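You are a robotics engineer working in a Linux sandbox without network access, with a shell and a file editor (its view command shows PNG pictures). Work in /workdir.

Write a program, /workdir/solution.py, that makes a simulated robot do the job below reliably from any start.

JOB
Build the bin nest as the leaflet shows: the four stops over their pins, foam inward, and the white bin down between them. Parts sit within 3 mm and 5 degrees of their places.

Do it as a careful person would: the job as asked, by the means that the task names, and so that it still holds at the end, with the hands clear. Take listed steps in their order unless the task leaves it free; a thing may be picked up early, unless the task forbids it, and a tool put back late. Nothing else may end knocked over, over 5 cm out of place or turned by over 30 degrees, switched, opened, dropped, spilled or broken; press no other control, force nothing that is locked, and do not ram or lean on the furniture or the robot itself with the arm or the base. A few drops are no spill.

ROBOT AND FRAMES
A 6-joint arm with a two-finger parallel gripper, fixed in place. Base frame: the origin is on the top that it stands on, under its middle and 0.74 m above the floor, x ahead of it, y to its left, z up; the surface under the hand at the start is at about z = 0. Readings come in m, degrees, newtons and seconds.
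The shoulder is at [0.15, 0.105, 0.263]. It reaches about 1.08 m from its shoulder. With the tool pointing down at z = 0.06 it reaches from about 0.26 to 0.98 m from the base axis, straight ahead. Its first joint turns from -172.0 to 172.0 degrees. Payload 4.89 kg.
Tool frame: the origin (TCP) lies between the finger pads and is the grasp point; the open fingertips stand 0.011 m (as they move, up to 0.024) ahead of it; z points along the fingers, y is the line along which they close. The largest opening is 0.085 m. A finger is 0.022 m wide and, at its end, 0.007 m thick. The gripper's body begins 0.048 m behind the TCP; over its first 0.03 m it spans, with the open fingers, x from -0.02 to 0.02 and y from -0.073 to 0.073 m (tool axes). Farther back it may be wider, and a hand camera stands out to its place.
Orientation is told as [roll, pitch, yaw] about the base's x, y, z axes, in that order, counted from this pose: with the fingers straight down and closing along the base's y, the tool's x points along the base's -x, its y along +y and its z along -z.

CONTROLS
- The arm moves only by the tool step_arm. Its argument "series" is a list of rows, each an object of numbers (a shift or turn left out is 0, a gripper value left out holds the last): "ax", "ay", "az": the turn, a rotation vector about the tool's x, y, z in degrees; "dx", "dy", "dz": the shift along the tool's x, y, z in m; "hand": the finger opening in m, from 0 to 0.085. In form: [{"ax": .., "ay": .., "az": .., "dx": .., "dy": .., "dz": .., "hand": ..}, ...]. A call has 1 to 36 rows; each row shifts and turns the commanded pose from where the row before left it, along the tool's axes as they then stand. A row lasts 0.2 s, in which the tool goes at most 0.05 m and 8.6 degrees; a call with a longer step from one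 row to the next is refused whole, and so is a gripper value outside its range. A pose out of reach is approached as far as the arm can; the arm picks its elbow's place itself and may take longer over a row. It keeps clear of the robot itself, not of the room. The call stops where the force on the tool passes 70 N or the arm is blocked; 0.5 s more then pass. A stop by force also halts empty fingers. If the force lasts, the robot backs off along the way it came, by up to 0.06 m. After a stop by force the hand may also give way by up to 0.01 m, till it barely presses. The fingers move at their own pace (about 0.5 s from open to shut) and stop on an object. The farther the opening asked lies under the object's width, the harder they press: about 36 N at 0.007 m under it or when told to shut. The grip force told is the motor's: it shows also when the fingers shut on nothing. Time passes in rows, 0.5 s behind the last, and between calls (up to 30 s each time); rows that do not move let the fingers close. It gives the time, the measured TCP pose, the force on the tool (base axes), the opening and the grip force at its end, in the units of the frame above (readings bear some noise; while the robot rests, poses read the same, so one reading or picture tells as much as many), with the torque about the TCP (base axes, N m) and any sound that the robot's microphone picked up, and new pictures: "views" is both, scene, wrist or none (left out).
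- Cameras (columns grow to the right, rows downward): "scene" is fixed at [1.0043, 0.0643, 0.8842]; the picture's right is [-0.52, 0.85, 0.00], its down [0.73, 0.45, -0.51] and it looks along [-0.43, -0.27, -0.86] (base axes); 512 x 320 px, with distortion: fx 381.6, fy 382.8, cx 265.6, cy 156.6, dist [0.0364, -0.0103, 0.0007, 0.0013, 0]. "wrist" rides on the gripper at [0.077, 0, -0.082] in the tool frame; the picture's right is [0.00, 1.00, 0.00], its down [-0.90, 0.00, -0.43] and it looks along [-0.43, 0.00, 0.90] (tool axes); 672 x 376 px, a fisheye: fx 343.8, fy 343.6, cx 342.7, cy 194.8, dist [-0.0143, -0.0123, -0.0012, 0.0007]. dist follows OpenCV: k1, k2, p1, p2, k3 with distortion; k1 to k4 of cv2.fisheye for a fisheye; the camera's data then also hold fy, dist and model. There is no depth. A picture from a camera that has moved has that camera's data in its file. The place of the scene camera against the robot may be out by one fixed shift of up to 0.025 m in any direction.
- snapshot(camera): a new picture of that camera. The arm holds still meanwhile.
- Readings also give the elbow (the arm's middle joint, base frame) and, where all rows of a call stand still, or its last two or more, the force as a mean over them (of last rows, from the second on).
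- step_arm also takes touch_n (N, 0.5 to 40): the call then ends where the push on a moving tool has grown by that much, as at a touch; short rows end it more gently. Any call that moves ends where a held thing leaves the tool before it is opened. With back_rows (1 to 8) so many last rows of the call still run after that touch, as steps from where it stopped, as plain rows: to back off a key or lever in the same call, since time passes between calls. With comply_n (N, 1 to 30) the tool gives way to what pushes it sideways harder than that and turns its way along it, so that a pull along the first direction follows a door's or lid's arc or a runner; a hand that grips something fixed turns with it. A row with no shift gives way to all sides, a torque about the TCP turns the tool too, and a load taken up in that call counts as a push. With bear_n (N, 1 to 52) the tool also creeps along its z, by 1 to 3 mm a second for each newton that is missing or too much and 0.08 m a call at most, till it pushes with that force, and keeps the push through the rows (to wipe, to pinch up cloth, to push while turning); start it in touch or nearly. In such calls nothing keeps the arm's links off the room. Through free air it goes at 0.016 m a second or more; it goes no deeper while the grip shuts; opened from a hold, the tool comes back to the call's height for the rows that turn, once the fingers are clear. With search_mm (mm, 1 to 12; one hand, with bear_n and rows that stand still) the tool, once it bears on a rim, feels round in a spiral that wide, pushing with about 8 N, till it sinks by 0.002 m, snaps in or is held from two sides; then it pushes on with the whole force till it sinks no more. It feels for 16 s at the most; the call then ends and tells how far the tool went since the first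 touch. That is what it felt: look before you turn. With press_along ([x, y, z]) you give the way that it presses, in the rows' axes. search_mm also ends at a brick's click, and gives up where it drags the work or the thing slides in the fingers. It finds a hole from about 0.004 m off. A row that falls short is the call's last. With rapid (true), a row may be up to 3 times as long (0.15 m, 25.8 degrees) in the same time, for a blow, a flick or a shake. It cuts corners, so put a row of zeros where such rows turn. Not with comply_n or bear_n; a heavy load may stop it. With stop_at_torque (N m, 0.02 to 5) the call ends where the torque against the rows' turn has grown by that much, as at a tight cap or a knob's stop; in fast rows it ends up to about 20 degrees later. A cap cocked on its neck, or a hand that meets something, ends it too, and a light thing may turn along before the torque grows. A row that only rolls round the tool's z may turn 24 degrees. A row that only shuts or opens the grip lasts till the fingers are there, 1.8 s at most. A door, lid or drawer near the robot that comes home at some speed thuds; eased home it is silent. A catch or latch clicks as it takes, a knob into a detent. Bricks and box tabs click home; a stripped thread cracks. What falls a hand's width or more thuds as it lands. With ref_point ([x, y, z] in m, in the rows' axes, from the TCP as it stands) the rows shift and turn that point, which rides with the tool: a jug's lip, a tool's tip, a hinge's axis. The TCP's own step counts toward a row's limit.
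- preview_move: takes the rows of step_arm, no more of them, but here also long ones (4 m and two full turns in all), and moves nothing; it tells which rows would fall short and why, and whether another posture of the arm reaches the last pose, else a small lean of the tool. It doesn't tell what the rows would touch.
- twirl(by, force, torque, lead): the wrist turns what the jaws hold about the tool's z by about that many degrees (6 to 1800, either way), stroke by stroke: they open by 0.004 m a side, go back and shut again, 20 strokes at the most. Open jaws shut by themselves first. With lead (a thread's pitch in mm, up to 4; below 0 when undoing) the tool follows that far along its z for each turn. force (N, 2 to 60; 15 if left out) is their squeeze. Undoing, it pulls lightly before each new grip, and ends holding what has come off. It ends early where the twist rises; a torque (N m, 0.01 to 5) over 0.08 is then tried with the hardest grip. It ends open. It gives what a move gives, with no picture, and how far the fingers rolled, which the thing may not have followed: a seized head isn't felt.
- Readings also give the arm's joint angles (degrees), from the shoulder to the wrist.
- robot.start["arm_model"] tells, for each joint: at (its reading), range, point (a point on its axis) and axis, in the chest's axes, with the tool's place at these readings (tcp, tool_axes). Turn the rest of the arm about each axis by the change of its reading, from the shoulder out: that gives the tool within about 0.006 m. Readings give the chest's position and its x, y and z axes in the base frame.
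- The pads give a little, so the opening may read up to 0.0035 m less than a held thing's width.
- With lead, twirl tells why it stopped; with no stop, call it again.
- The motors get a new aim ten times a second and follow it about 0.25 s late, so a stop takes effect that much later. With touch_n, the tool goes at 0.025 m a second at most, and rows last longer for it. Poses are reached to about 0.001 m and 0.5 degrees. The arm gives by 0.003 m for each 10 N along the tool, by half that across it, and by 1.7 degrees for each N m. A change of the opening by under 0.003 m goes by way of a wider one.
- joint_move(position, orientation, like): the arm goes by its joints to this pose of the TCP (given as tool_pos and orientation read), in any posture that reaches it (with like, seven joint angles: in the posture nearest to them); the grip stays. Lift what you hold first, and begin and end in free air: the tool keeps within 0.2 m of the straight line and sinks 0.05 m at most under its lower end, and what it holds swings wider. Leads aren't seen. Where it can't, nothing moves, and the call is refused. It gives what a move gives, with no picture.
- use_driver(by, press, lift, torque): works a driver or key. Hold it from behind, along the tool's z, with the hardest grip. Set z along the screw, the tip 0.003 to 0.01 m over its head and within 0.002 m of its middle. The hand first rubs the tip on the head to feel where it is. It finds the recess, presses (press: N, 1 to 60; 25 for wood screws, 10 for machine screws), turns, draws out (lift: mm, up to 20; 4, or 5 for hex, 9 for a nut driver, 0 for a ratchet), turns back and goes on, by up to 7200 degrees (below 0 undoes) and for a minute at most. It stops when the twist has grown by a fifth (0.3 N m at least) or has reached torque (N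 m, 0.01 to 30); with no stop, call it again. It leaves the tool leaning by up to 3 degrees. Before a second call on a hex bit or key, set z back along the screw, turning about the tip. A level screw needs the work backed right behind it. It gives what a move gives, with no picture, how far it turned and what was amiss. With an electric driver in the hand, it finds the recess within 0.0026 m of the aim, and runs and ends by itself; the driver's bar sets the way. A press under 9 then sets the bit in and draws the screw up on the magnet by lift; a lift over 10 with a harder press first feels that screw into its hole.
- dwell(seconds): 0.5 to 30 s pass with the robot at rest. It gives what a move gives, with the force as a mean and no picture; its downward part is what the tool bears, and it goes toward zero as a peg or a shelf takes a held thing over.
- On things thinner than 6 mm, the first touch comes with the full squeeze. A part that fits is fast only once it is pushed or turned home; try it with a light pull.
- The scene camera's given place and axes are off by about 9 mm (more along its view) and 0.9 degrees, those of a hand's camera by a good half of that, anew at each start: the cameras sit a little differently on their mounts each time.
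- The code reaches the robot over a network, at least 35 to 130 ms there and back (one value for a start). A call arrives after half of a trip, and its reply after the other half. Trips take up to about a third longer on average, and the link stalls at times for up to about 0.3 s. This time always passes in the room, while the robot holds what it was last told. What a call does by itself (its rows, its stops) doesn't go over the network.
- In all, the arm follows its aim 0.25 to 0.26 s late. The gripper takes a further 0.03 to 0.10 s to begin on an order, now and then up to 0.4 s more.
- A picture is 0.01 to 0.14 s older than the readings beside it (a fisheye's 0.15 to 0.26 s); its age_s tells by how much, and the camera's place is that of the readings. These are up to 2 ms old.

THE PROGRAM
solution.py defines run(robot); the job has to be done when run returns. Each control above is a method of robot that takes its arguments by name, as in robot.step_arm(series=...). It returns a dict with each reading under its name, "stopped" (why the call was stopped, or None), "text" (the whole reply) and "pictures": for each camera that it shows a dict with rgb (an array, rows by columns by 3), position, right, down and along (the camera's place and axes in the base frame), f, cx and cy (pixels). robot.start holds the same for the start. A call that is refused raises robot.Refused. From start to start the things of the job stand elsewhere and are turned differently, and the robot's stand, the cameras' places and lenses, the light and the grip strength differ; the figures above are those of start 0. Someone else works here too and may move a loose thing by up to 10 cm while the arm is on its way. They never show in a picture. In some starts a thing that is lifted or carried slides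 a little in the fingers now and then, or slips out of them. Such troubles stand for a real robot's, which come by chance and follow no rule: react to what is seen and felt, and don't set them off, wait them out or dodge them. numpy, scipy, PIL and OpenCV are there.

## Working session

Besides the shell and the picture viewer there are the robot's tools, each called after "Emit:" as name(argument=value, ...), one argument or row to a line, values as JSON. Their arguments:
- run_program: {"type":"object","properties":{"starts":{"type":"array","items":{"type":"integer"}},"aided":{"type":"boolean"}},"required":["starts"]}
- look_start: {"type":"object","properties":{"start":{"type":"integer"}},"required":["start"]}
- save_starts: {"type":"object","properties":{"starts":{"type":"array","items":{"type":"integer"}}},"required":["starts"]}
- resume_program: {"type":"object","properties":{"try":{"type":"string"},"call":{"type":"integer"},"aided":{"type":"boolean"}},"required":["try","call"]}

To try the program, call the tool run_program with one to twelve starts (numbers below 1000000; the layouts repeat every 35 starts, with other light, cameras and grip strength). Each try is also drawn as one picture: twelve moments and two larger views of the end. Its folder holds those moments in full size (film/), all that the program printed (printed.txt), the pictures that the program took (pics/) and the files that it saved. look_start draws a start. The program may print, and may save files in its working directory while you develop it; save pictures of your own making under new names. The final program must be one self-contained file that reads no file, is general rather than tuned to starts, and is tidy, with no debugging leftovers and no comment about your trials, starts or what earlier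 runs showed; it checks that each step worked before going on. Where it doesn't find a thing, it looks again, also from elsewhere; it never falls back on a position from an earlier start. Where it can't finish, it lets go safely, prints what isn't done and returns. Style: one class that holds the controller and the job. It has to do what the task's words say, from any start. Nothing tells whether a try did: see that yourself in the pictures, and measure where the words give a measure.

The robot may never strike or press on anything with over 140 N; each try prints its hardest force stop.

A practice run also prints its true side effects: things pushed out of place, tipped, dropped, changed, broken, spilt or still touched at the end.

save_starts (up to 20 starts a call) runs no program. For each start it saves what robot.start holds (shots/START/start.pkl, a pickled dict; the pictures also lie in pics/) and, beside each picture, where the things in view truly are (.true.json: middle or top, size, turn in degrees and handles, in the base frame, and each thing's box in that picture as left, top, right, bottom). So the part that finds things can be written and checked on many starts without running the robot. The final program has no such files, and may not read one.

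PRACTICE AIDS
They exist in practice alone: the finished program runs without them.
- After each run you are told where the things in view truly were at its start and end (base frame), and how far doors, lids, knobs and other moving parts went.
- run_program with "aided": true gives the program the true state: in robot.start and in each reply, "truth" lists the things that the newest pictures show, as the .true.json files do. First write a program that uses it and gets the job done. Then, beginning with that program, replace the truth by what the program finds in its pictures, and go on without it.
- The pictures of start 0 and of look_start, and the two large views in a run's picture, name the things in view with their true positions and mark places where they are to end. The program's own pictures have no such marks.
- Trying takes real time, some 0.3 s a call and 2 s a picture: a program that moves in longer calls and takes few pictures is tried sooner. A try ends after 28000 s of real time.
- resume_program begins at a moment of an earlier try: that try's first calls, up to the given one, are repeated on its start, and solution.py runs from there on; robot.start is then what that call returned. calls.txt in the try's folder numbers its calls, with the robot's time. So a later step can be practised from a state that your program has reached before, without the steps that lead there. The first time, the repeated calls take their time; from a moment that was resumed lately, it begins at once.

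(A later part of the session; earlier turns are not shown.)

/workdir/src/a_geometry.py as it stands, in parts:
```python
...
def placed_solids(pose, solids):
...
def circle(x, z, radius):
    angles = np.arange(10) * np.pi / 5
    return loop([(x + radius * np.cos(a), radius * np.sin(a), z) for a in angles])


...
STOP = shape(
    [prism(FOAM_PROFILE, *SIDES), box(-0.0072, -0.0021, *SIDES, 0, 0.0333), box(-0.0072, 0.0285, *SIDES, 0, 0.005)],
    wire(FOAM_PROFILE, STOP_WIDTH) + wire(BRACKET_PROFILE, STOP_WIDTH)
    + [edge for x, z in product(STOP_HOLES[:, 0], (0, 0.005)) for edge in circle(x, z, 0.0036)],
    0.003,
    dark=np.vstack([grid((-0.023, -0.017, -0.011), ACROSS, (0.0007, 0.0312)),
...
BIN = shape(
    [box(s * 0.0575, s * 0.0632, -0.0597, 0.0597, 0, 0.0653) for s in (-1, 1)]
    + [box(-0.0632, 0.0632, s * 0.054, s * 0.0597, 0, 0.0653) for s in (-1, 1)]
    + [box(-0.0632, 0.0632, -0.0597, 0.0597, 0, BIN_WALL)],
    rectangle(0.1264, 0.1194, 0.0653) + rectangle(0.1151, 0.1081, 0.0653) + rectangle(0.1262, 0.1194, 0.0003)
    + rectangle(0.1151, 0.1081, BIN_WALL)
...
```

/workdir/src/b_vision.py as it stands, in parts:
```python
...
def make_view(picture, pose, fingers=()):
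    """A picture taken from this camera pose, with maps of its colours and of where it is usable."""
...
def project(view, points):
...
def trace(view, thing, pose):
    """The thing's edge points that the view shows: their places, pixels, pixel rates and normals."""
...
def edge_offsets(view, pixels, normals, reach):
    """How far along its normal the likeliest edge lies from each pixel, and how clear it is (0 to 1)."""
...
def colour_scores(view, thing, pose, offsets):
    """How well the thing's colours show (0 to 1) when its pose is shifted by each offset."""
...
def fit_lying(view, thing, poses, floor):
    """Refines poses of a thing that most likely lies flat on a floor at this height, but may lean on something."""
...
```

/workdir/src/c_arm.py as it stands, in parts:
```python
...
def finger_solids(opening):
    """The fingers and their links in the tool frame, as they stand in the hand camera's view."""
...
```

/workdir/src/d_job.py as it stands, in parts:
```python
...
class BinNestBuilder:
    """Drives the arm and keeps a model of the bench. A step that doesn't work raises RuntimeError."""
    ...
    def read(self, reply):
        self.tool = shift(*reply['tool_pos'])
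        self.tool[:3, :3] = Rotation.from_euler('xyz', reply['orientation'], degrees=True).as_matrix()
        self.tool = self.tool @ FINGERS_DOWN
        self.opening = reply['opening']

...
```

Emit:
run_program(
  starts=[0,1,27],
  aided=true,
)

```text
start 0: the program ran to its end; ended at 335 s after 136 calls; force stops 0; side effects: none; picture: runs/010_start0/film.png
truly, at the start (base frame, m): padded stop middle [0.714, -0.107, 0.017], turned -150.0 degrees; padded stop middle [0.869, -0.235, 0.017], turned -101.0 degrees; padded stop middle [0.758, -0.251, 0.017], turned 44.0 degrees; padded stop middle [0.342, -0.147, 0.017], turned 64.0 degrees; empty parts bin middle [0.241, -0.38, 0.033], turned -149.0 degrees; nest plate middle [0.55, -0.29, 0.012], turned 180.0 degrees; leaflet middle [0.594, -0.626, 0.133], turned 178.0 degrees
truly, at the end (base frame, m): padded stop middle [0.457, -0.29, 0.029], turned -180.0 degrees; padded stop middle [0.55, -0.38, 0.029], turned -90.0 degrees; padded stop middle [0.643, -0.29, 0.029], turned 0.0 degrees; padded stop middle [0.55, -0.2, 0.029], turned 91.0 degrees; empty parts bin middle [0.55, -0.291, 0.045], turned 180.0 degrees; nest plate middle [0.55, -0.29, 0.012], turned 180.0 degrees
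w 0.5 (true tilt 1)
    rej stop pic 28 q0.36 d0.23 ends (0.4943 -0.2574 0.0284 yaw 97.2 tilt 46.6)  ERR 35.6 20.4 -12.3 yaw -82.8 (true tilt 1)
    rej stop pic 28 q0.27 d0.24 left side (0.5905 -0.2360 0.0221 yaw -178.7 tilt 84.4)  ERR -52.3 37.1 -5.2 yaw -178.7 (true tilt 1)
    rej stop pic 28 q0.31 d0.25 right side (0.4873 -0.3277 0.0260 yaw 89.6 tilt 85.7)  ERR 47.2 -37.8 -4.2 yaw -90.4 (true tilt 1)
 pic 29 call 123 t=285 tool (0.2491 -0.4432 0.1688 yaw 90.1 tilt 0.5)
    rej stop pic 29 q0.37 d0.37 right side (0.5462 -0.3794 0.0263 yaw -91.5 tilt 89.9)  ERR -20.8 1.1 -2.7 yaw -1.5 (true tilt 1)
    rej stop pic 29 q0.28 d0.32 foam (0.4887 -0.3190 0.0407 yaw -90.5 tilt 89.8)  ERR 31.4 -46.0 11.6 yaw 89.5 (true tilt 1)
    rej stop pic 29 q0.32 d0.47 foam (-0.1009 -0.5891 0.0286 yaw 176.1 tilt 89.9)  ERR -570.2 -310.8 -0.4 yaw -3.9 (true tilt 1)
 pic 30 call 126 t=298 tool (0.8650 -0.3879 0.1575 yaw 75.1 tilt 20.2)
    rej stop pic 30 q0.39 d0.33 upright (0.6250 -0.3203 0.0120 yaw -176.9 tilt 0.4)  ERR -18.0 -30.1 -0.0 yaw -176.9 (true tilt 1)
    rej stop pic 30 q0.36 d0.40 upright (0.5577 -0.3795 0.0120 yaw -167.0 tilt 0.1)  ERR 7.7 0.5 -0.0 yaw -77.0 (true tilt 1)
 pic 31 call 128 t=308 tool (0.5561 -0.4507 0.1707 yaw -15.1 tilt 0.0)
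    add stop pic 31 q0.80 d0.30 upright (0.6425 -0.2898 0.0122 yaw 0.1 tilt 0.8) SEATED ERR -0.7 0.1 0.2 yaw 0.1 (true tilt 1)
    add stop pic 31 q0.65 d0.27 upright (0.5502 -0.3799 0.0123 yaw -90.1 tilt 0.6) SEATED ERR 0.1 0.3 0.3 yaw -0.1 (true tilt 1)
 pic 32 call 130 t=317 tool (0.4661 -0.2862 0.1468 yaw -15.1 tilt 0.0)
Setback: the stop is not where it was.
 pic 33 call 133 t=321 tool (0.4809 -0.2931 0.1689 yaw -29.6 tilt 0.2)
    rej stop pic 33 q0.29 d0.26 upright (0.4564 -0.2896 0.0122 yaw 179.6 tilt 0.7)  ERR -0.4 0.3 0.2 yaw -0.4 (true tilt 1)
    rej stop pic 33 q0.19 d0.24 top (0.6189 -0.2356 0.0460 yaw -20.3 tilt 6.8)  ERR -22.2 53.7 0.1 yaw -20.3 (true tilt 1)
 pic 34 call 135 t=329 tool (0.2532 -0.2938 0.1691 yaw -60.3 tilt 0.1)
    add stop pic 34 q0.68 d0.30 upright (0.4561 -0.2893 0.0123 yaw 179.5 tilt 0.4) SEATED ERR -0.8 0.7 0.3 yaw -0.5 (true tilt 1)
    rej stop pic 34 q0.17 d0.48 foam (-0.1259 -0.4460 0.0286 yaw 101.4 tilt 90.0)  ERR -566.3 -152.2 -0.4 yaw -78.6 (true tilt 1)
    rej stop pic 34 q0.18 d0.34 ends (0.1008 -0.1904 0.0230 yaw 112.8 tilt 42.9)  ERR -351.7 88.9 -18.5 yaw -67.2 (true tilt 1)
Setback: no loose bin is to be seen.
The bin nest is built.
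END calls 136 pics 35 t=334 cpu 77

start 1: the program ran to its end; ended at 586 s after 243 calls; force stops 0; side effects: none; picture: runs/010_start1/film.png
truly, at the start (base frame, m): padded stop middle [0.743, -0.058, 0.017], turned 54.0 degrees; padded stop middle [0.903, -0.167, 0.017], turned -95.0 degrees; padded stop middle [0.758, -0.218, 0.017], turned 114.0 degrees; padded stop middle [0.375, 0.012, 0.017], turned -22.0 degrees; empty parts bin middle [0.295, -0.266, 0.033], turned -152.0 degrees; nest plate middle [0.55, -0.19, 0.012], turned 180.0 degrees; leaflet middle [0.46, -0.509, 0.133], turned -175.0 degrees
truly, at the end (base frame, m): padded stop middle [0.457, -0.19, 0.029], turned -180.0 degrees; padded stop middle [0.78, -0.206, 0.015], turned -85.0 degrees; padded stop middle [0.55, -0.101, 0.029], turned 90.0 degrees; padded stop middle [0.643, -0.19, 0.029], turned 0.0 degrees; empty parts bin middle [0.295, -0.266, 0.033], turned -152.0 degrees
.2 -1.0 yaw -0.9 (true tilt 90)
    rej stop pic 55 q0.31 d0.21 upright (0.7929 -0.2131 0.0002 yaw 1.5 tilt 0.9)  ERR 12.8 -6.8 2.2 yaw 86.5 (true tilt 90)
Setback: the stop is not where it was.
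Setback: the camera cannot get there.
Setback: the camera cannot get there.
Setback: the camera cannot get there.
Setback: the camera cannot get there.
Setback: the camera cannot get there.
Setback: the camera cannot get there.
Setback: the camera cannot get there.
Setback: the camera cannot get there.
Setback: the camera cannot get there.
Setback: the camera cannot get there.
Setback: the camera cannot get there.
Setback: the camera cannot get there.
Setback: the camera cannot get there.
Setback: the camera cannot get there.
Setback: the camera cannot get there.
Setback: the camera cannot get there.
Setback: the camera cannot get there.
Setback: the camera cannot get there.
Setback: the camera cannot get there.
Setback: the camera cannot get there.
Setback: the arm fell short: it did not follow.
Setback: the camera cannot get there.
Setback: the arm fell short: it did not follow.
Setback: the camera cannot get there.
Setback: the arm fell short: it did not follow.
Setback: the camera cannot get there.
Setback: the arm fell short: it did not follow.
Setback: the camera cannot get there.
Setback: the arm fell short: it did not follow.
Setback: the camera cannot get there.
Setback: the arm fell short: it did not follow.
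Setback: the camera cannot get there.
Setback: the arm fell short: it did not follow.
Setback: the camera cannot get there.
Setback: the arm fell short: it did not follow.
Setback: the camera cannot get there.
Setback: the arm fell short: it did not follow.
Setback: the camera cannot get there.
Setback: the arm fell short: it did not follow.
Setback: the camera cannot get there.
Setback: the arm fell short: it did not follow.
Setback: the camera cannot get there.
Setback: the arm fell short: it did not follow.
Setback: the camera cannot get there.
Setback: the arm fell short: it did not follow.
Setback: the camera cannot get there.
Setback: the arm fell short: it did not follow.
Setback: the camera cannot get there.
Setback: the arm fell short: it did not follow.
Setback: the camera cannot get there.
Setback: the arm fell short: it did not follow.
Setback: the camera cannot get there.
Setback: the arm fell short: it did not follow.
Not done: only 3 of the four stops are on their pins and the bin is not in the nest.
END calls 243 pics 56 t=586 cpu 215

start 27: the program ran to its end; ended at 507 s after 184 calls; force stops 0; side effects: none; picture: runs/010_start27/film.png
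truly, at the start (base frame, m): padded stop middle [0.414, -0.282, 0.017], turned -6.0 degrees; padded stop middle [0.214, -0.237, 0.017], turned 11.0 degrees; padded stop middle [0.339, -0.094, 0.017], turned 137.0 degrees; padded stop middle [0.813, -0.189, 0.017], turned 162.0 degrees; empty parts bin middle [0.843, -0.018, 0.033], turned -6.0 degrees; leaflet middle [0.524, 0.15, 0.133], turned -4.0 degrees
truly, at the end (base frame, m): padded stop middle [0.643, -0.111, 0.029], turned 0.0 degrees; padded stop middle [0.55, -0.2, 0.029], turned -90.0 degrees; padded stop middle [0.457, -0.111, 0.029], turned 180.0 degrees; padded stop middle [0.55, -0.021, 0.029], turned 90.0 degrees; empty parts bin middle [0.55, -0.11, 0.045], turned 0.0 degrees; nest plate middle [0.55, -0.11, 0.012], turned 0.0 degrees; leaflet middle [0.524, 0.15, 0.133], turned -4.0 degrees
top is not where it was.
 pic 46 call 166 t=441 tool (0.5513 -0.1764 0.1690 yaw 90.1 tilt 0.2)
    rej stop pic 46 q0.27 d0.23 ends (0.5847 -0.1749 0.0349 yaw -158.3 tilt 42.8)  ERR 45.5 29.4 -6.5 yaw -68.3 (true tilt 1)
    rej stop pic 46 q0.22 d0.23 foam (0.4886 -0.1664 0.0407 yaw -69.2 tilt 89.8)  ERR -45.4 28.1 11.6 yaw 20.8 (true tilt 1)
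    rej stop pic 46 q0.35 d0.26 upright (0.5496 -0.2014 0.0114 yaw -89.9 tilt 1.7)  ERR -0.3 -0.9 -0.6 yaw 0.1 (true tilt 1)
 pic 47 call 168 t=451 tool (0.2957 -0.0646 0.1582 yaw 44.8 tilt 19.9)
 pic 48 call 171 t=460 tool (0.8486 -0.1055 0.1745 yaw 90.2 tilt 0.4)
    add stop pic 48 q0.44 d0.34 left side (0.6017 -0.0500 0.0252 yaw 0.1 tilt 85.4)  ERR 51.6 -12.1 -5.1 yaw -89.9 (true tilt 1)
    rej stop pic 48 q0.16 d0.44 foam (1.2265 -0.0865 0.0286 yaw -156.0 tilt 90.0)  ERR 566.5 24.5 -0.4 yaw -156.0 (true tilt 1)
    rej stop pic 48 q0.26 d0.33 ends (0.6303 -0.1437 0.0350 yaw -164.1 tilt 42.7)  ERR -1.6 -29.5 -6.5 yaw -164.1 (true tilt 1)
    rej stop pic 48 q0.34 d0.42 top (0.4982 -0.1438 0.0459 yaw 30.1 tilt 6.5)  ERR 42.8 -31.9 0.0 yaw -149.9 (true tilt 1)
 pic 49 call 173 t=470 tool (0.5854 -0.0433 0.1426 yaw 89.7 tilt 0.1)
Setback: the stop is not where it was.
 pic 50 call 176 t=476 tool (0.5786 -0.0328 0.1712 yaw 150.1 tilt 0.0)
    rej stop pic 50 q0.30 d0.23 right side (0.5406 0.0063 0.0175 yaw -90.0 tilt 84.5)  ERR -26.3 27.4 -13.1 yaw -180.0 (true tilt 1)
    rej stop pic 50 q0.33 d0.27 foam (0.5108 -0.1666 0.0407 yaw -149.1 tilt 89.7)  ERR -41.0 16.5 11.7 yaw -59.1 (true tilt 1)
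 pic 51 call 178 t=484 tool (0.2878 -0.1460 0.1618 yaw 135.1 tilt 19.7)
    rej stop pic 51 q0.16 d0.30 foam (0.4173 -0.1969 0.0286 yaw -154.0 tilt 90.0)  ERR -36.2 -69.3 -0.4 yaw 26.0 (true tilt 1)
 pic 52 call 181 t=495 tool (0.8457 -0.1136 0.1717 yaw -135.1 tilt 0.1)
    rej stop pic 52 q0.19 d0.26 foam (0.6789 -0.1051 0.0286 yaw -130.2 tilt 89.9)  ERR 35.7 22.9 -0.4 yaw -130.2 (true tilt 1)
    rej stop pic 52 q0.32 d0.29 foam (0.6064 -0.0820 0.0423 yaw 14.5 tilt 86.5)  ERR -31.2 45.1 12.3 yaw 14.5 (true tilt 1)
 pic 53 call 183 t=503 tool (0.5452 -0.1188 0.1671 yaw -135.0 tilt 0.2)
    add stop pic 53 q0.75 d0.24 upright (0.5499 -0.2002 0.0124 yaw -90.0 tilt 0.8) SEATED ERR 0.0 0.0 0.4 yaw 0.0 (true tilt 1)
    rej stop pic 53 q0.21 d0.27 top (0.6098 -0.0402 0.0459 yaw 127.0 tilt 6.5)  ERR 58.6 -17.6 0.0 yaw 37.0 (true tilt 1)
Setback: no loose bin is to be seen.
The bin nest is built.
END calls 184 pics 54 t=506 cpu 131
```

```bash
cd /workdir; grep -v "rej " runs/010_start0/printed.txt | cut -c1-190 | head -100 | grep -v "^  plan"
```

```text
 pic 0 call 3 t=4 tool (0.4612 -0.3107 0.3303 yaw 180.0 tilt 0.0)
    plate n1 q0.80 (0.5554 -0.2908 0.0000 yaw -0.1 tilt 0.0) change 1.4 mm 0.06
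 pic 1 call 5 t=10 tool (0.6532 -0.2965 0.1814 yaw -90.1 tilt 0.2)
 pic 2 call 7 t=15 tool (0.5029 -0.2906 0.1754 yaw -179.8 tilt 17.7)
 pic 3 call 9 t=21 tool (0.6548 -0.3387 0.1755 yaw 90.0 tilt 18.0)
 pic 4 call 11 t=26 tool (0.4621 -0.2912 0.1815 yaw -0.1 tilt 0.3)
CAL tips [8, 6, 2, 6, 6] ok 27 median 0.20
    add stop pic 1 q0.69 d0.31 upright (0.7582 -0.2503 0.0001 yaw 43.8 tilt 0.9)  ERR 0.0 0.4 0.1 yaw -0.2 (true tilt 1)
    add stop pic 1 q0.72 d0.37 upright (0.8683 -0.2361 0.0001 yaw -102.1 tilt 1.0)  ERR -0.8 -0.8 0.1 yaw -1.1 (true tilt 1)
    add stop pic 1 q0.74 d0.46 upright (0.3428 -0.1473 0.0002 yaw 61.2 tilt 1.2)  ERR 0.8 -0.7 0.2 yaw -2.8 (true tilt 1)
    add stop pic 1 q0.68 d0.38 upright (0.7135 -0.1077 0.0001 yaw -149.1 tilt 0.7)  ERR -0.2 -0.8 0.1 yaw 0.9 (true tilt 1)
    add stop pic 2 q0.74 d0.33 upright (0.3422 -0.1466 0.0002 yaw 62.7 tilt 0.8)  ERR 0.1 0.2 0.2 yaw -1.3 (true tilt 1)
    add stop pic 2 q0.45 d0.33 right side (0.6381 -0.1828 0.0253 yaw -67.1 tilt 88.1)  ERR -91.6 -82.4 7.8 yaw 82.9 (true tilt 1)
    add stop pic 3 q0.68 d0.30 upright (0.7584 -0.2504 0.0005 yaw 43.6 tilt 1.3)  ERR 0.1 0.4 0.5 yaw -0.4 (true tilt 1)
    add stop pic 3 q0.73 d0.35 upright (0.8691 -0.2353 0.0002 yaw -101.6 tilt 0.8)  ERR -0.0 -0.1 0.2 yaw -0.6 (true tilt 1)
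    add stop pic 4 q0.55 d0.46 upright (0.1973 -0.4381 -0.0000 yaw 113.8 tilt 0.0)  ERR -144.8 -291.1 -0.0 yaw 49.8 (true tilt 1)
FIX plate (0.5499 -0.2898 0.0000 yaw 0.0 tilt 0.0) 0.00 leaflet (0.5946 -0.6261 0.0000 yaw 178.3 tilt 0.0) mount [   2.75  -36.73 -107.38] [ 0.28 -0.15 -0.31]
 pic 5 call 13 t=46 tool (0.2555 -0.2929 0.1686 yaw -44.9 tilt 0.4)
    add stop pic 5 q0.69 d0.32 upright (0.3418 -0.1465 0.0002 yaw 64.5 tilt 1.0)  ERR -0.2 0.2 0.2 yaw 0.5 (true tilt 1)
    add bin pic 5 q0.75 d0.26 upright (0.2412 -0.3795 0.0005 yaw 30.9 tilt 0.2)  ERR 0.1 0.6 0.5 yaw -0.1 (true tilt 0)
 pic 6 call 17 t=61 tool (0.3370 -0.1573 0.0969 yaw 64.4 tilt 1.1)
    add stop pic 6 q0.76 d0.19 upright (0.3422 -0.1466 0.0004 yaw 63.8 tilt 1.4)  ERR 0.0 0.1 0.4 yaw -0.2 (true tilt 1)
  grasped call 21 opening 0.0287
 pic 7 call 22 t=70 tool (0.3373 -0.1564 0.0462 yaw 63.8 tilt 1.1)
    held q0.77 moved [0.09 0.11 0.62] turn [-0.1  1.5  0.1] ERR -0.2 -0.6 0.4 yaw -0.3 (true tilt 1)
 pic 8 call 24 t=77 tool (0.5488 -0.2091 0.0785 yaw 89.7 tilt 1.2)
    held q0.66 moved [ 0.1   0.06 -0.1 ] turn [-0.1  0.   0. ] ERR -0.1 -0.6 0.4 yaw -0.5 (true tilt 1)
  NOTOUCH call 25 off [ 0.3 -0.5 -0.3] [-0.5, 0.8, 0.3]
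  settle 1 calls miss [ 0.27 -0.2   1.04] ang 0.44
  TOUCH call 27 off [ 0.8 -0.1  4.4] [-0.6, -0.1, 0.2]
  released call 29
 pic 9 call 32 t=89 tool (0.5380 -0.3403 0.1693 yaw 75.0 tilt 19.8)
    plate n1 q0.83 (0.5502 -0.2901 0.0000 yaw 0.1 tilt 0.0) change 0.3 mm 0.07
    add stop pic 9 q0.64 d0.28 upright (0.5504 -0.2001 0.0127 yaw 90.7 tilt 1.6) SEATED ERR 0.4 -0.6 0.7 yaw -0.3 (true tilt 1)
 pic 10 call 35 t=96 tool (0.7503 -0.2570 0.0971 yaw 43.6 tilt 1.3)
    add stop pic 10 q0.73 d0.23 upright (0.7133 -0.1074 -0.0000 yaw -149.4 tilt 1.1)  ERR -0.4 -0.4 -0.0 yaw 0.6 (true tilt 1)
    add stop pic 10 q0.80 d0.19 upright (0.7583 -0.2506 0.0005 yaw 43.8 tilt 1.3)  ERR -0.0 0.1 0.5 yaw -0.2 (true tilt 1)
  grasped call 41 opening 0.0292
 pic 11 call 42 t=109 tool (0.7502 -0.2572 0.0448 yaw 43.4 tilt 1.3)
    held q0.76 moved [-0.69 -0.02  0.06] turn [ 0.1  0.6 -0.1] ERR -0.9 -0.9 -0.2 yaw -0.5 (true tilt 1)
 pic 12 call 44 t=114 tool (0.6350 -0.2900 0.0779 yaw 0.2 tilt 1.0)
    held q0.67 moved [ 0.02  0.03 -0.06] turn [-0.   0.1 -0.1] ERR -0.1 0.0 0.6 yaw 0.4 (true tilt 1)
  NOTOUCH call 45 off [ 1.1 -1.3 -0.5] [0.7, -0.3, -0.7]
  settle 1 calls miss [0.08 0.22 0.33] ang 0.18
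  TOUCH call 47 off [-0.6  0.1  4.2] [-1.5, -0.2, 0.0]
  released call 49
 pic 13 call 52 t=126 tool (0.5000 -0.2747 0.1677 yaw -15.0 tilt 19.8)
    plate n1 q0.82 (0.5499 -0.2902 0.0000 yaw 0.1 tilt 0.0) change 0.4 mm 0.09
    add stop pic 13 q0.71 d0.27 upright (0.5501 -0.2001 0.0126 yaw 90.4 tilt 1.4) SEATED ERR 0.1 -0.5 0.6 yaw -0.6 (true tilt 1)
    add stop pic 13 q0.67 d0.28 upright (0.6427 -0.2897 0.0125 yaw -0.1 tilt 1.4) SEATED ERR -0.7 0.3 0.5 yaw -0.1 (true tilt 1)
 pic 14 call 56 t=139 tool (0.7228 -0.1015 0.0973 yaw -149.6 tilt 1.4)
    add stop pic 14 q0.66 d0.30 upright (0.8685 -0.2350 0.0001 yaw -101.9 tilt 1.3)  ERR -0.5 0.3 0.0 yaw -0.9 (true tilt 1)
    add stop pic 14 q0.75 d0.19 upright (0.7137 -0.1068 0.0005 yaw -149.9 tilt 1.3)  ERR 0.0 0.4 0.5 yaw 0.1 (true tilt 1)
  grasped call 61 opening 0.0288
 pic 15 call 62 t=147 tool (0.7219 -0.1021 0.0456 yaw -150.1 tilt 1.3)
    held q0.61 moved [-1.    0.21  0.29] turn [0.  1.1 0.1] ERR 0.1 0.6 0.3 yaw -0.2 (true tilt 1)
 pic 16 call 64 t=154 tool (0.4675 -0.2900 0.0770 yaw -179.4 tilt 0.8)
    held q0.44 moved [-0.02  0.04 -0.02] turn [0.  0.2 0. ] ERR 1.1 0.2 0.3 yaw -0.5 (true tilt 1)
  NOTOUCH call 65 off [-1.9 -1.   0.6] [0.8, 0.5, -1.2]
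  settle 2 calls miss [-0.28 -0.2   0.43] ang 0.36
  TOUCH call 68 off [0.4 0.6 4.8] [-0.4, 0.1, 1.1]
  released call 70
 pic 17 call 73 t=167 tool (0.5989 -0.2760 0.1680 yaw -164.9 tilt 19.9)
    plate n1 q0.79 (0.5498 -0.2896 0.0000 yaw 0.2 tilt 0.0) change 0.2 mm 0.17
    add stop pic 17 q0.74 d0.27 upright (0.5505 -0.1998 0.0126 yaw 90.9 tilt 1.2) SEATED ERR 0.5 -0.2 0.6 yaw -0.1 (true tilt 1)
    add stop pic 17 q0.71 d0.27 upright (0.6430 -0.2894 0.0124 yaw -0.2 tilt 1.1) SEATED ERR -0.4 0.6 0.4 yaw -0.2 (true tilt 1)
    add stop pic 17 q0.73 d0.28 upright (0.4569 -0.2894 0.0126 yaw -179.9 tilt 1.4) SEATED ERR 0.3 0.6 0.6 yaw 0.1 (true tilt 1)
 pic 18 call 76 t=174 tool (0.8706 -0.2237 0.0969 yaw -102.0 tilt 1.2)
    add stop pic 18 q0.73 d0.19 upright (0.8685 -0.2362 0.0003 yaw -100.6 tilt 3.3)  ERR -0.1 -0.3 0.3 yaw 0.4 (true tilt 1)
  grasped call 80 opening 0.0290
 pic 19 call 81 t=182 tool (0.8706 -0.2265 0.0447 yaw -100.4 tilt 3.3)
    held q0.70 moved [-1.29  0.31 -0.04] turn [ 0.  -0.6  0.3] ERR 0.5 0.3 0.4 yaw 0.3 (true tilt 1)
 pic 20 call 83 t=189 tool (0.5514 -0.3716 0.0758 yaw -89.6 tilt 0.9)
    held q0.66 moved [ 0.02  0.04 -0.  ] turn [ 0.1  0.1 -0.1] ERR 0.1 0.4 0.1 yaw 0.2 (true tilt 1)
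  NOTOUCH call 84 off [-0.9  0.1  0.7] [0.0, -0.1, -0.1]
  settle 2 calls miss [ 0.28 -0.12  0.12] ang 0.34
  TOUCH call 87 off [-0.2  0.1  4. ] [0.5, -0.2, 0.0]
  released call 89
 pic 21 call 92 t=203 tool (0.5361 -0.2387 0.1690 yaw -74.9 tilt 20.0)
    plate n1 q0.79 (0.5497 -0.2900 0.0000 yaw 0.1 tilt 0.0) change 0.3 mm 0.09
    add stop pic 21 q0.78 d0.27 upright (0.5501 -0.1998 0.0125 yaw 90.6 tilt 1.2) SEATED ERR 0.2 -0.1 0.5 yaw -0.4 (true tilt 1)
    add stop pic 21 q0.69 d0.28 upright (0.6427 -0.2892 0.0125 yaw -0.2 tilt 1.4) SEATED ERR -0.7 0.8 0.5 yaw -0.2 (true tilt 1)
    add stop pic 21 q0.70 d0.27 upright (0.4565 -0.2893 0.0125 yaw -179.8 tilt 1.4) SEATED ERR -0.1 0.6 0.5 yaw 0.2 (true tilt 1)
    add stop pic 21 q0.70 d0.28 upright (0.5500 -0.3797 0.0125 yaw -90.1 tilt 1.4) SEATED ERR 0.0 0.7 0.5 yaw -0.1 (true tilt 1)
 pic 22 call 95 t=211 tool (0.2704 -0.4280 0.1373 yaw -149.0 tilt 0.1)
    add bin pic 22 q0.73 d0.24 upright (0.2413 -0.3791 0.0001 yaw 30.9 tilt 0.3)  ERR 0.5 0.9 0.1 yaw -0.1 (true tilt 0)
  grasped call 101 opening 0.0061
 pic 23 call 102 t=222 tool (0.2714 -0.4272 0.0838 yaw -149.5 tilt 0.3)
    held q0.68 moved [0.82 0.31 0.03] turn [-0.1 -0.  -0.2] ERR 0.5 0.6 -0.3 yaw -0.3 (true tilt 0)
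 pic 24 call 104 t=229 tool (0.5508 -0.3459 0.1284 yaw 179.9 tilt 0.3)
```

```bash
cd /workdir; grep -v "rej " runs/010_start1/printed.txt | cut -c1-200 | grep -n -A45 "slipped" | head -90
```

```text
94:Setback: the stop slipped out of the fingers.
95- pic 25 call 109 t=247 tool (0.5495 -0.1377 0.1690 yaw -90.0 tilt 19.9)
96-    plate n1 q0.84 (0.5497 -0.1898 0.0000 yaw 0.1 tilt 0.0) change 0.3 mm 0.14
97-    add stop pic 25 q0.76 d0.27 upright (0.5499 -0.1003 0.0125 yaw 89.8 tilt 1.0) SEATED ERR -0.1 0.4 0.5 yaw -0.2 (true tilt 1)
98-    add stop pic 25 q0.61 d0.28 upright (0.6430 -0.1894 0.0126 yaw -0.1 tilt 1.4) SEATED ERR -0.4 0.5 0.6 yaw -0.1 (true tilt 1)
99-    add stop pic 25 q0.64 d0.28 upright (0.4568 -0.1903 0.0125 yaw 179.8 tilt 1.3) SEATED ERR 0.1 -0.3 0.5 yaw -0.2 (true tilt 1)
100- pic 26 call 111 t=254 tool (0.7452 -0.2068 0.1695 yaw -75.1 tilt 0.2)
101-    add stop pic 26 q0.60 d0.25 right side (0.7980 -0.2052 0.0175 yaw -86.0 tilt 82.3)  ERR 1.2 -0.3 0.2 yaw -1.0 (true tilt 90)
102-  plan cost 455 grip 40 w0.0265 back 0.0115 open 0.052 tool (0.7771 -0.1912 0.0263 yaw -176.0 tilt 0.3) roll -29 -> (0.6569 -0.1247 0.0262 yaw -80.0 tilt 90.0) entry 0.000 [3.7s]
103- pic 27 call 114 t=268 tool (0.7758 -0.1914 0.0958 yaw -176.1 tilt 0.5)
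104-Setback: the stop is not where it was.
105- pic 28 call 118 t=277 tool (0.7757 -0.1858 0.1699 yaw 150.0 tilt 0.3)
106-    add stop pic 28 q0.53 d0.26 right side (0.7963 -0.2050 0.0142 yaw -85.8 tilt 89.9)  ERR -0.7 -0.2 -0.8 yaw -0.8 (true tilt 90)
107-  plan cost 313 grip 53 w0.0265 back 0.0180 open 0.052 tool (0.7683 -0.1914 0.0308 yaw -175.7 tilt 22.4) roll -32 -> (0.6518 -0.1213 0.0120 yaw -40.0 tilt 0.0) entry 0.000 [3.7s]
108- pic 29 call 121 t=289 tool (0.7422 -0.1937 0.0953 yaw -175.6 tilt 22.6)
109-Setback: the stop is not where it was.
110- pic 30 call 125 t=298 tool (0.7743 -0.1911 0.1689 yaw -150.1 tilt 0.3)
111-    add stop pic 30 q0.51 d0.25 right side (0.7965 -0.2049 0.0141 yaw -85.6 tilt 89.9)  ERR -0.5 -0.2 -0.8 yaw -0.6 (true tilt 90)
112-  plan cost 313 grip 53 w0.0265 back 0.0180 open 0.052 tool (0.7685 -0.1916 0.0308 yaw -175.5 tilt 22.4) roll -32 -> (0.6518 -0.1213 0.0120 yaw -40.0 tilt 0.0) entry 0.000 [5.9s]
113- pic 31 call 128 t=312 tool (0.7410 -0.1934 0.0957 yaw -175.5 tilt 22.3)
114-Setback: the stop is not where it was.
115- pic 32 call 132 t=320 tool (0.7743 -0.1836 0.1698 yaw 134.9 tilt 0.1)
116-    add stop pic 32 q0.53 d0.26 right side (0.7967 -0.2050 0.0141 yaw -85.8 tilt 89.9)  ERR -0.3 -0.2 -0.8 yaw -0.8 (true tilt 90)
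117-  plan cost 314 grip 53 w0.0265 back 0.0180 open 0.052 tool (0.7687 -0.1915 0.0307 yaw -175.7 tilt 22.4) roll -32 -> (0.6518 -0.1213 0.0120 yaw -40.0 tilt 0.0) entry 0.000 [4.6s]
118- pic 33 call 135 t=333 tool (0.7417 -0.1941 0.0958 yaw -175.6 tilt 22.4)
119-Setback: the stop is not where it was.
120- pic 34 call 139 t=340 tool (0.7741 -0.1917 0.1700 yaw -149.9 tilt 0.1)
121-    add stop pic 34 q0.52 d0.26 right side (0.7967 -0.2048 0.0142 yaw -85.6 tilt 90.0)  ERR -0.3 -0.1 -0.8 yaw -0.6 (true tilt 90)
122-  plan cost 313 grip 53 w0.0265 back 0.0180 open 0.052 tool (0.7687 -0.1915 0.0308 yaw -175.5 tilt 22.5) roll -32 -> (0.6518 -0.1213 0.0120 yaw -40.0 tilt 0.0) entry 0.000 [3.6s]
123- pic 35 call 142 t=352 tool (0.7438 -0.1939 0.0958 yaw -175.6 tilt 22.4)
124-Setback: the stop is not where it was.
125- pic 36 call 146 t=359 tool (0.7745 -0.1913 0.1696 yaw -149.7 tilt 0.2)
126-    add stop pic 36 q0.50 d0.26 right side (0.7966 -0.2048 0.0142 yaw -85.7 tilt 89.9)  ERR -0.4 -0.1 -0.8 yaw -0.7 (true tilt 90)
127- pic 37 call 148 t=366 tool (0.7883 -0.1830 0.1343 yaw -150.2 tilt 0.2)
128-    add stop pic 37 q0.50 d0.22 right side (0.7965 -0.2049 0.0142 yaw -85.8 tilt 89.8)  ERR -0.4 -0.1 -0.8 yaw -0.8 (true tilt 90)
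129-  plan cost 313 grip 53 w0.0265 back 0.0180 open 0.052 tool (0.7686 -0.1914 0.0308 yaw -175.7 tilt 22.3) roll -32 -> (0.6518 -0.1213 0.0120 yaw -40.0 tilt 0.0) entry 0.000 [3.7s]
130- pic 38 call 151 t=378 tool (0.7411 -0.1947 0.0963 yaw -175.6 tilt 22.0)
131-Setback: the stop is not where it was.
132- pic 39 call 155 t=384 tool (0.7743 -0.1925 0.1692 yaw -150.0 tilt 0.1)
133-    add stop pic 39 q0.50 d0.26 right side (0.7966 -0.2049 0.0142 yaw -85.7 tilt 90.0)  ERR -0.3 -0.2 -0.8 yaw -0.7 (true tilt 90)
134- pic 40 call 157 t=392 tool (0.7887 -0.1832 0.1341 yaw -150.0 tilt 0.1)
135-    add stop pic 40 q0.49 d0.22 right side (0.7967 -0.2048 0.0141 yaw -85.8 tilt 89.9)  ERR -0.3 -0.1 -0.8 yaw -0.8 (true tilt 90)
136-  plan cost 313 grip 53 w0.0265 back 0.0180 open 0.052 tool (0.7688 -0.1914 0.0308 yaw -175.8 tilt 22.4) roll -32 -> (0.6518 -0.1213 0.0120 yaw -40.0 tilt 0.0) entry 0.000 [4.8s]
137- pic 41 call 160 t=404 tool (0.7418 -0.1920 0.0956 yaw -175.7 tilt 22.1)
138-Setback: the stop is not where it was.
139- pic 42 call 164 t=412 tool (0.7739 -0.1835 0.1713 yaw 134.9 tilt 0.3)
```

```bash
cd /workdir; cat > rp.py <<'E'
import pickle,json,time,sys,glob,os
exec(''.join(open(f).read() for f in sorted(glob.glob('/workdir/src/[a-d]_*.py'))))
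_L={}
def log(run):
    if run not in _L: _L[run]=pickle.load(open(f'/workdir/runs/{run}/log.pkl','rb'))
    return _L[run]
def rgb(run,i):
    l=log(run)[i]; return cv2.imread(f'/workdir/runs/{run}/pics/{l["call"]:03d}_wrist.png')[...,::-1].copy()
def getview(run,i):
    l=log(run)[i]; mount=log(run)[-1]['mount']
    v=make_view(dict(l['pic'],rgb=rgb(run,i)),l['hand']@mount,placed_solids(l['tool'],finger_solids(l['opening'])))
    v.hand=l['hand']; v.rgb=rgb(run,i); v.l=l; return v
def builder(run,i):
    l=log(run)[i]; b=BinNestBuilder.__new__(BinNestBuilder); last=log(run)[max(i,5)]
    b.tool,b.opening,b.plate,b.leaflet,b.mount=l['tool'],l['opening'],last['plate'],last['leaflet'],last['mount']
    b.things=[SimpleNamespace(kind=STOP if n=='stop' else BIN,pose=p,seated=s,reach=r,view=None,width=None) for n,p,s,r in l['things']]
    b.held=None; b.dice=np.random.default_rng(0); b.lost_at=[]; b.calibrated=True
    return b
def overlay(v,fits,centre=None,size=160,scale=3,text=''):
    im=cv2.resize(v.rgb,None,fx=scale,fy=scale,interpolation=cv2.INTER_CUBIC)
    im=(255*(im/255.)**0.75).astype(np.uint8)
    cs,_=cv2.findContours(cv2.resize(v.usable,None,fx=scale,fy=scale,interpolation=0).astype(np.uint8),cv2.RETR_LIST,1); cv2.drawContours(im,cs,-1,(0,0,255),1)
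    for kind,pose in fits:
        _,px,_,nr=trace(v,kind,pose)
        if not len(px): continue
        off,st=edge_offsets(v,px,nr,2.5); g=st*np.exp(-(off/1.2)**2)
        for p,s in zip(px,g): cv2.circle(im,tuple(np.round((p+.5)*scale-.5).astype(int).tolist()),1,(int(255*(1-s)),int(255*s),0),-1)
    if centre is not None:
        c=np.clip(np.round(project(v,np.array(centre))).astype(int)-size//2,0,[672-size,376-size])*scale
        im=im[c[1]:c[1]+size*scale,c[0]:c[0]+size*scale]
    return cv2.putText(im.copy(),text,(5,18),0,.55,(255,255,0),1)
def save(ims,cols=3,name='m'):
    while len(ims)%cols: ims.append(ims[0]*0)
    cv2.imwrite(f'/workdir/pics/{name}.png',np.vstack([np.hstack(ims[i:i+cols]) for i in range(0,len(ims),cols)])[...,::-1])
E
cat > v1.py <<'E'
from rp import *
run='010_start1'; ims=[]
pose=[p for n,p,s,r in log(run)[29]['things'] if n=='stop' and not s][0]
for i in (26,27,28,29,30,37):
    v=getview(run,i); p,q=fit_lying(v,STOP,[pose],0)
    ims.append(overlay(v,[(STOP,p)],pose[:3,3],140,text=f'{i} q{q:.2f} col {colour_scores(v,STOP,p,np.zeros((1,3)))[0]:.2f}'))
save(ims)
E
python3 v1.py
```

```text
[ WARN:0@0.863] global loadsave.cpp:275 findDecoder imread_('/workdir/runs/010_start1/pics/111_wrist.png'): can't open/read file: check file path/integrity
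Traceback (most recent call last):
  File "/workdir/v1.py", line 5, in <module>
    v=getview(run,i); p,q=fit_lying(v,STOP,[pose],0)
  File "/workdir/rp.py", line 11, in getview
    v=make_view(dict(l['pic'],rgb=rgb(run,i)),l['hand']@mount,placed_solids(l['tool'],finger_solids(l['opening'])))
                                  ~~~^^^^^^^
  File "/workdir/rp.py", line 8, in rgb
    l=log(run)[i]; return cv2.imread(f'/workdir/runs/{run}/pics/{l["call"]:03d}_wrist.png')[...,::-1].copy()
                          ~~~~~~~~~~~~~~~~~~~~~~~~~~~~~~~~~~~~~~~~~~~~~~~~~~~~~~~~~~~~~~~~~^^^^^^^^^^
TypeError: 'NoneType' object is not subscriptable
```

View /workdir/pics/m.png

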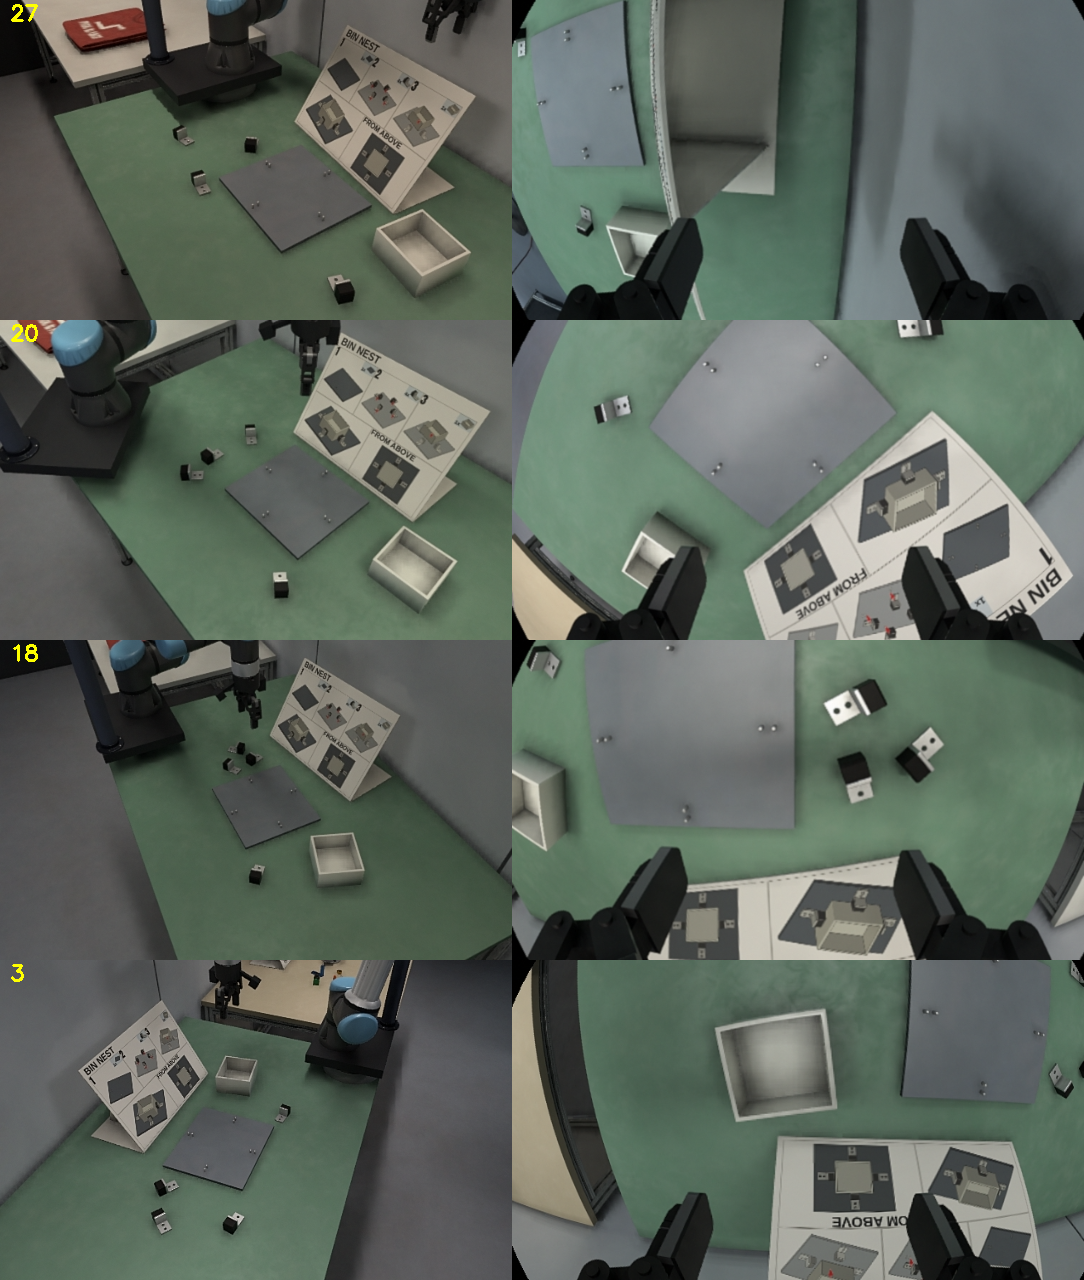

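```bash
cd /workdir; ls runs/010_start1/pics | grep png | tr '\n' ' '; python3 -c "
import pickle
print([l['call'] for l in pickle.load(open('runs/010_start1/log.pkl','rb'))])"; du -sh runs; df -h /workdir | tail -1
```

```text
000_scene.png 000_wrist.png 003_wrist.png 006_wrist.png 009_wrist.png 012_wrist.png 015_wrist.png 018_wrist.png 021_wrist.png 026_wrist.png 033_wrist.png 036_wrist.png 048_wrist.png 051_wrist.png 055_wrist.png 060_wrist.png 065_wrist.png 073_wrist.png 075_wrist.png 095_wrist.png 097_wrist.png 101_wrist.png 106_wrist.png 109_wrist.png 119_wrist.png 123_wrist.png 129_wrist.png 135_wrist.png 137_wrist.png 141_wrist.png 146_wrist.png 150_wrist.png 154_wrist.png 158_wrist.png 162_wrist.png 166_wrist.png 170_wrist.png 174_wrist.png 178_wrist.png 180_wrist.png 184_wrist.png 188_wrist.png 190_wrist.png 194_wrist.png 198_wrist.png 201_wrist.png 206_wrist.png 208_wrist.png 212_wrist.png 216_wrist.png 219_wrist.png 224_wrist.png 227_wrist.png 232_wrist.png 235_wrist.png 239_wrist.png 242_wrist.png 245_wrist.png [3, 5, 7, 9, 11, 13, 15, 19, 25, 27, 37, 39, 42, 46, 49, 55, 57, 74, 76, 79, 84, 86, 95, 98, 104, 109, 111, 114, 118, 121, 125, 128, 132, 135, 139, 142, 146, 148, 151, 155, 157, 160, 164, 167, 171, 173, 176, 180, 183, 187, 190, 194, 197, 201, 203, 206]
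187M	runs
/dev/vda        252G  1.6G   80G   2% /
```

```bash
cd /workdir; python3 - <<'E'
s=open('rp.py').read()
s=s.replace("""    l=log(run)[i]; return cv2.imread(f'/workdir/runs/{run}/pics/{l["call"]:03d}_wrist.png')[...,::-1].copy()""","""    fs=sorted(glob.glob(f'/workdir/runs/{run}/pics/*_wrist.png'),key=lambda f:int(os.path.basename(f).split('_')[0]))[-len(log(run)):]
    return cv2.imread(fs[i])[...,::-1].copy()""")
open('rp.py','w').write(s)
E
python3 v1.py
```

```text
(no output)
```

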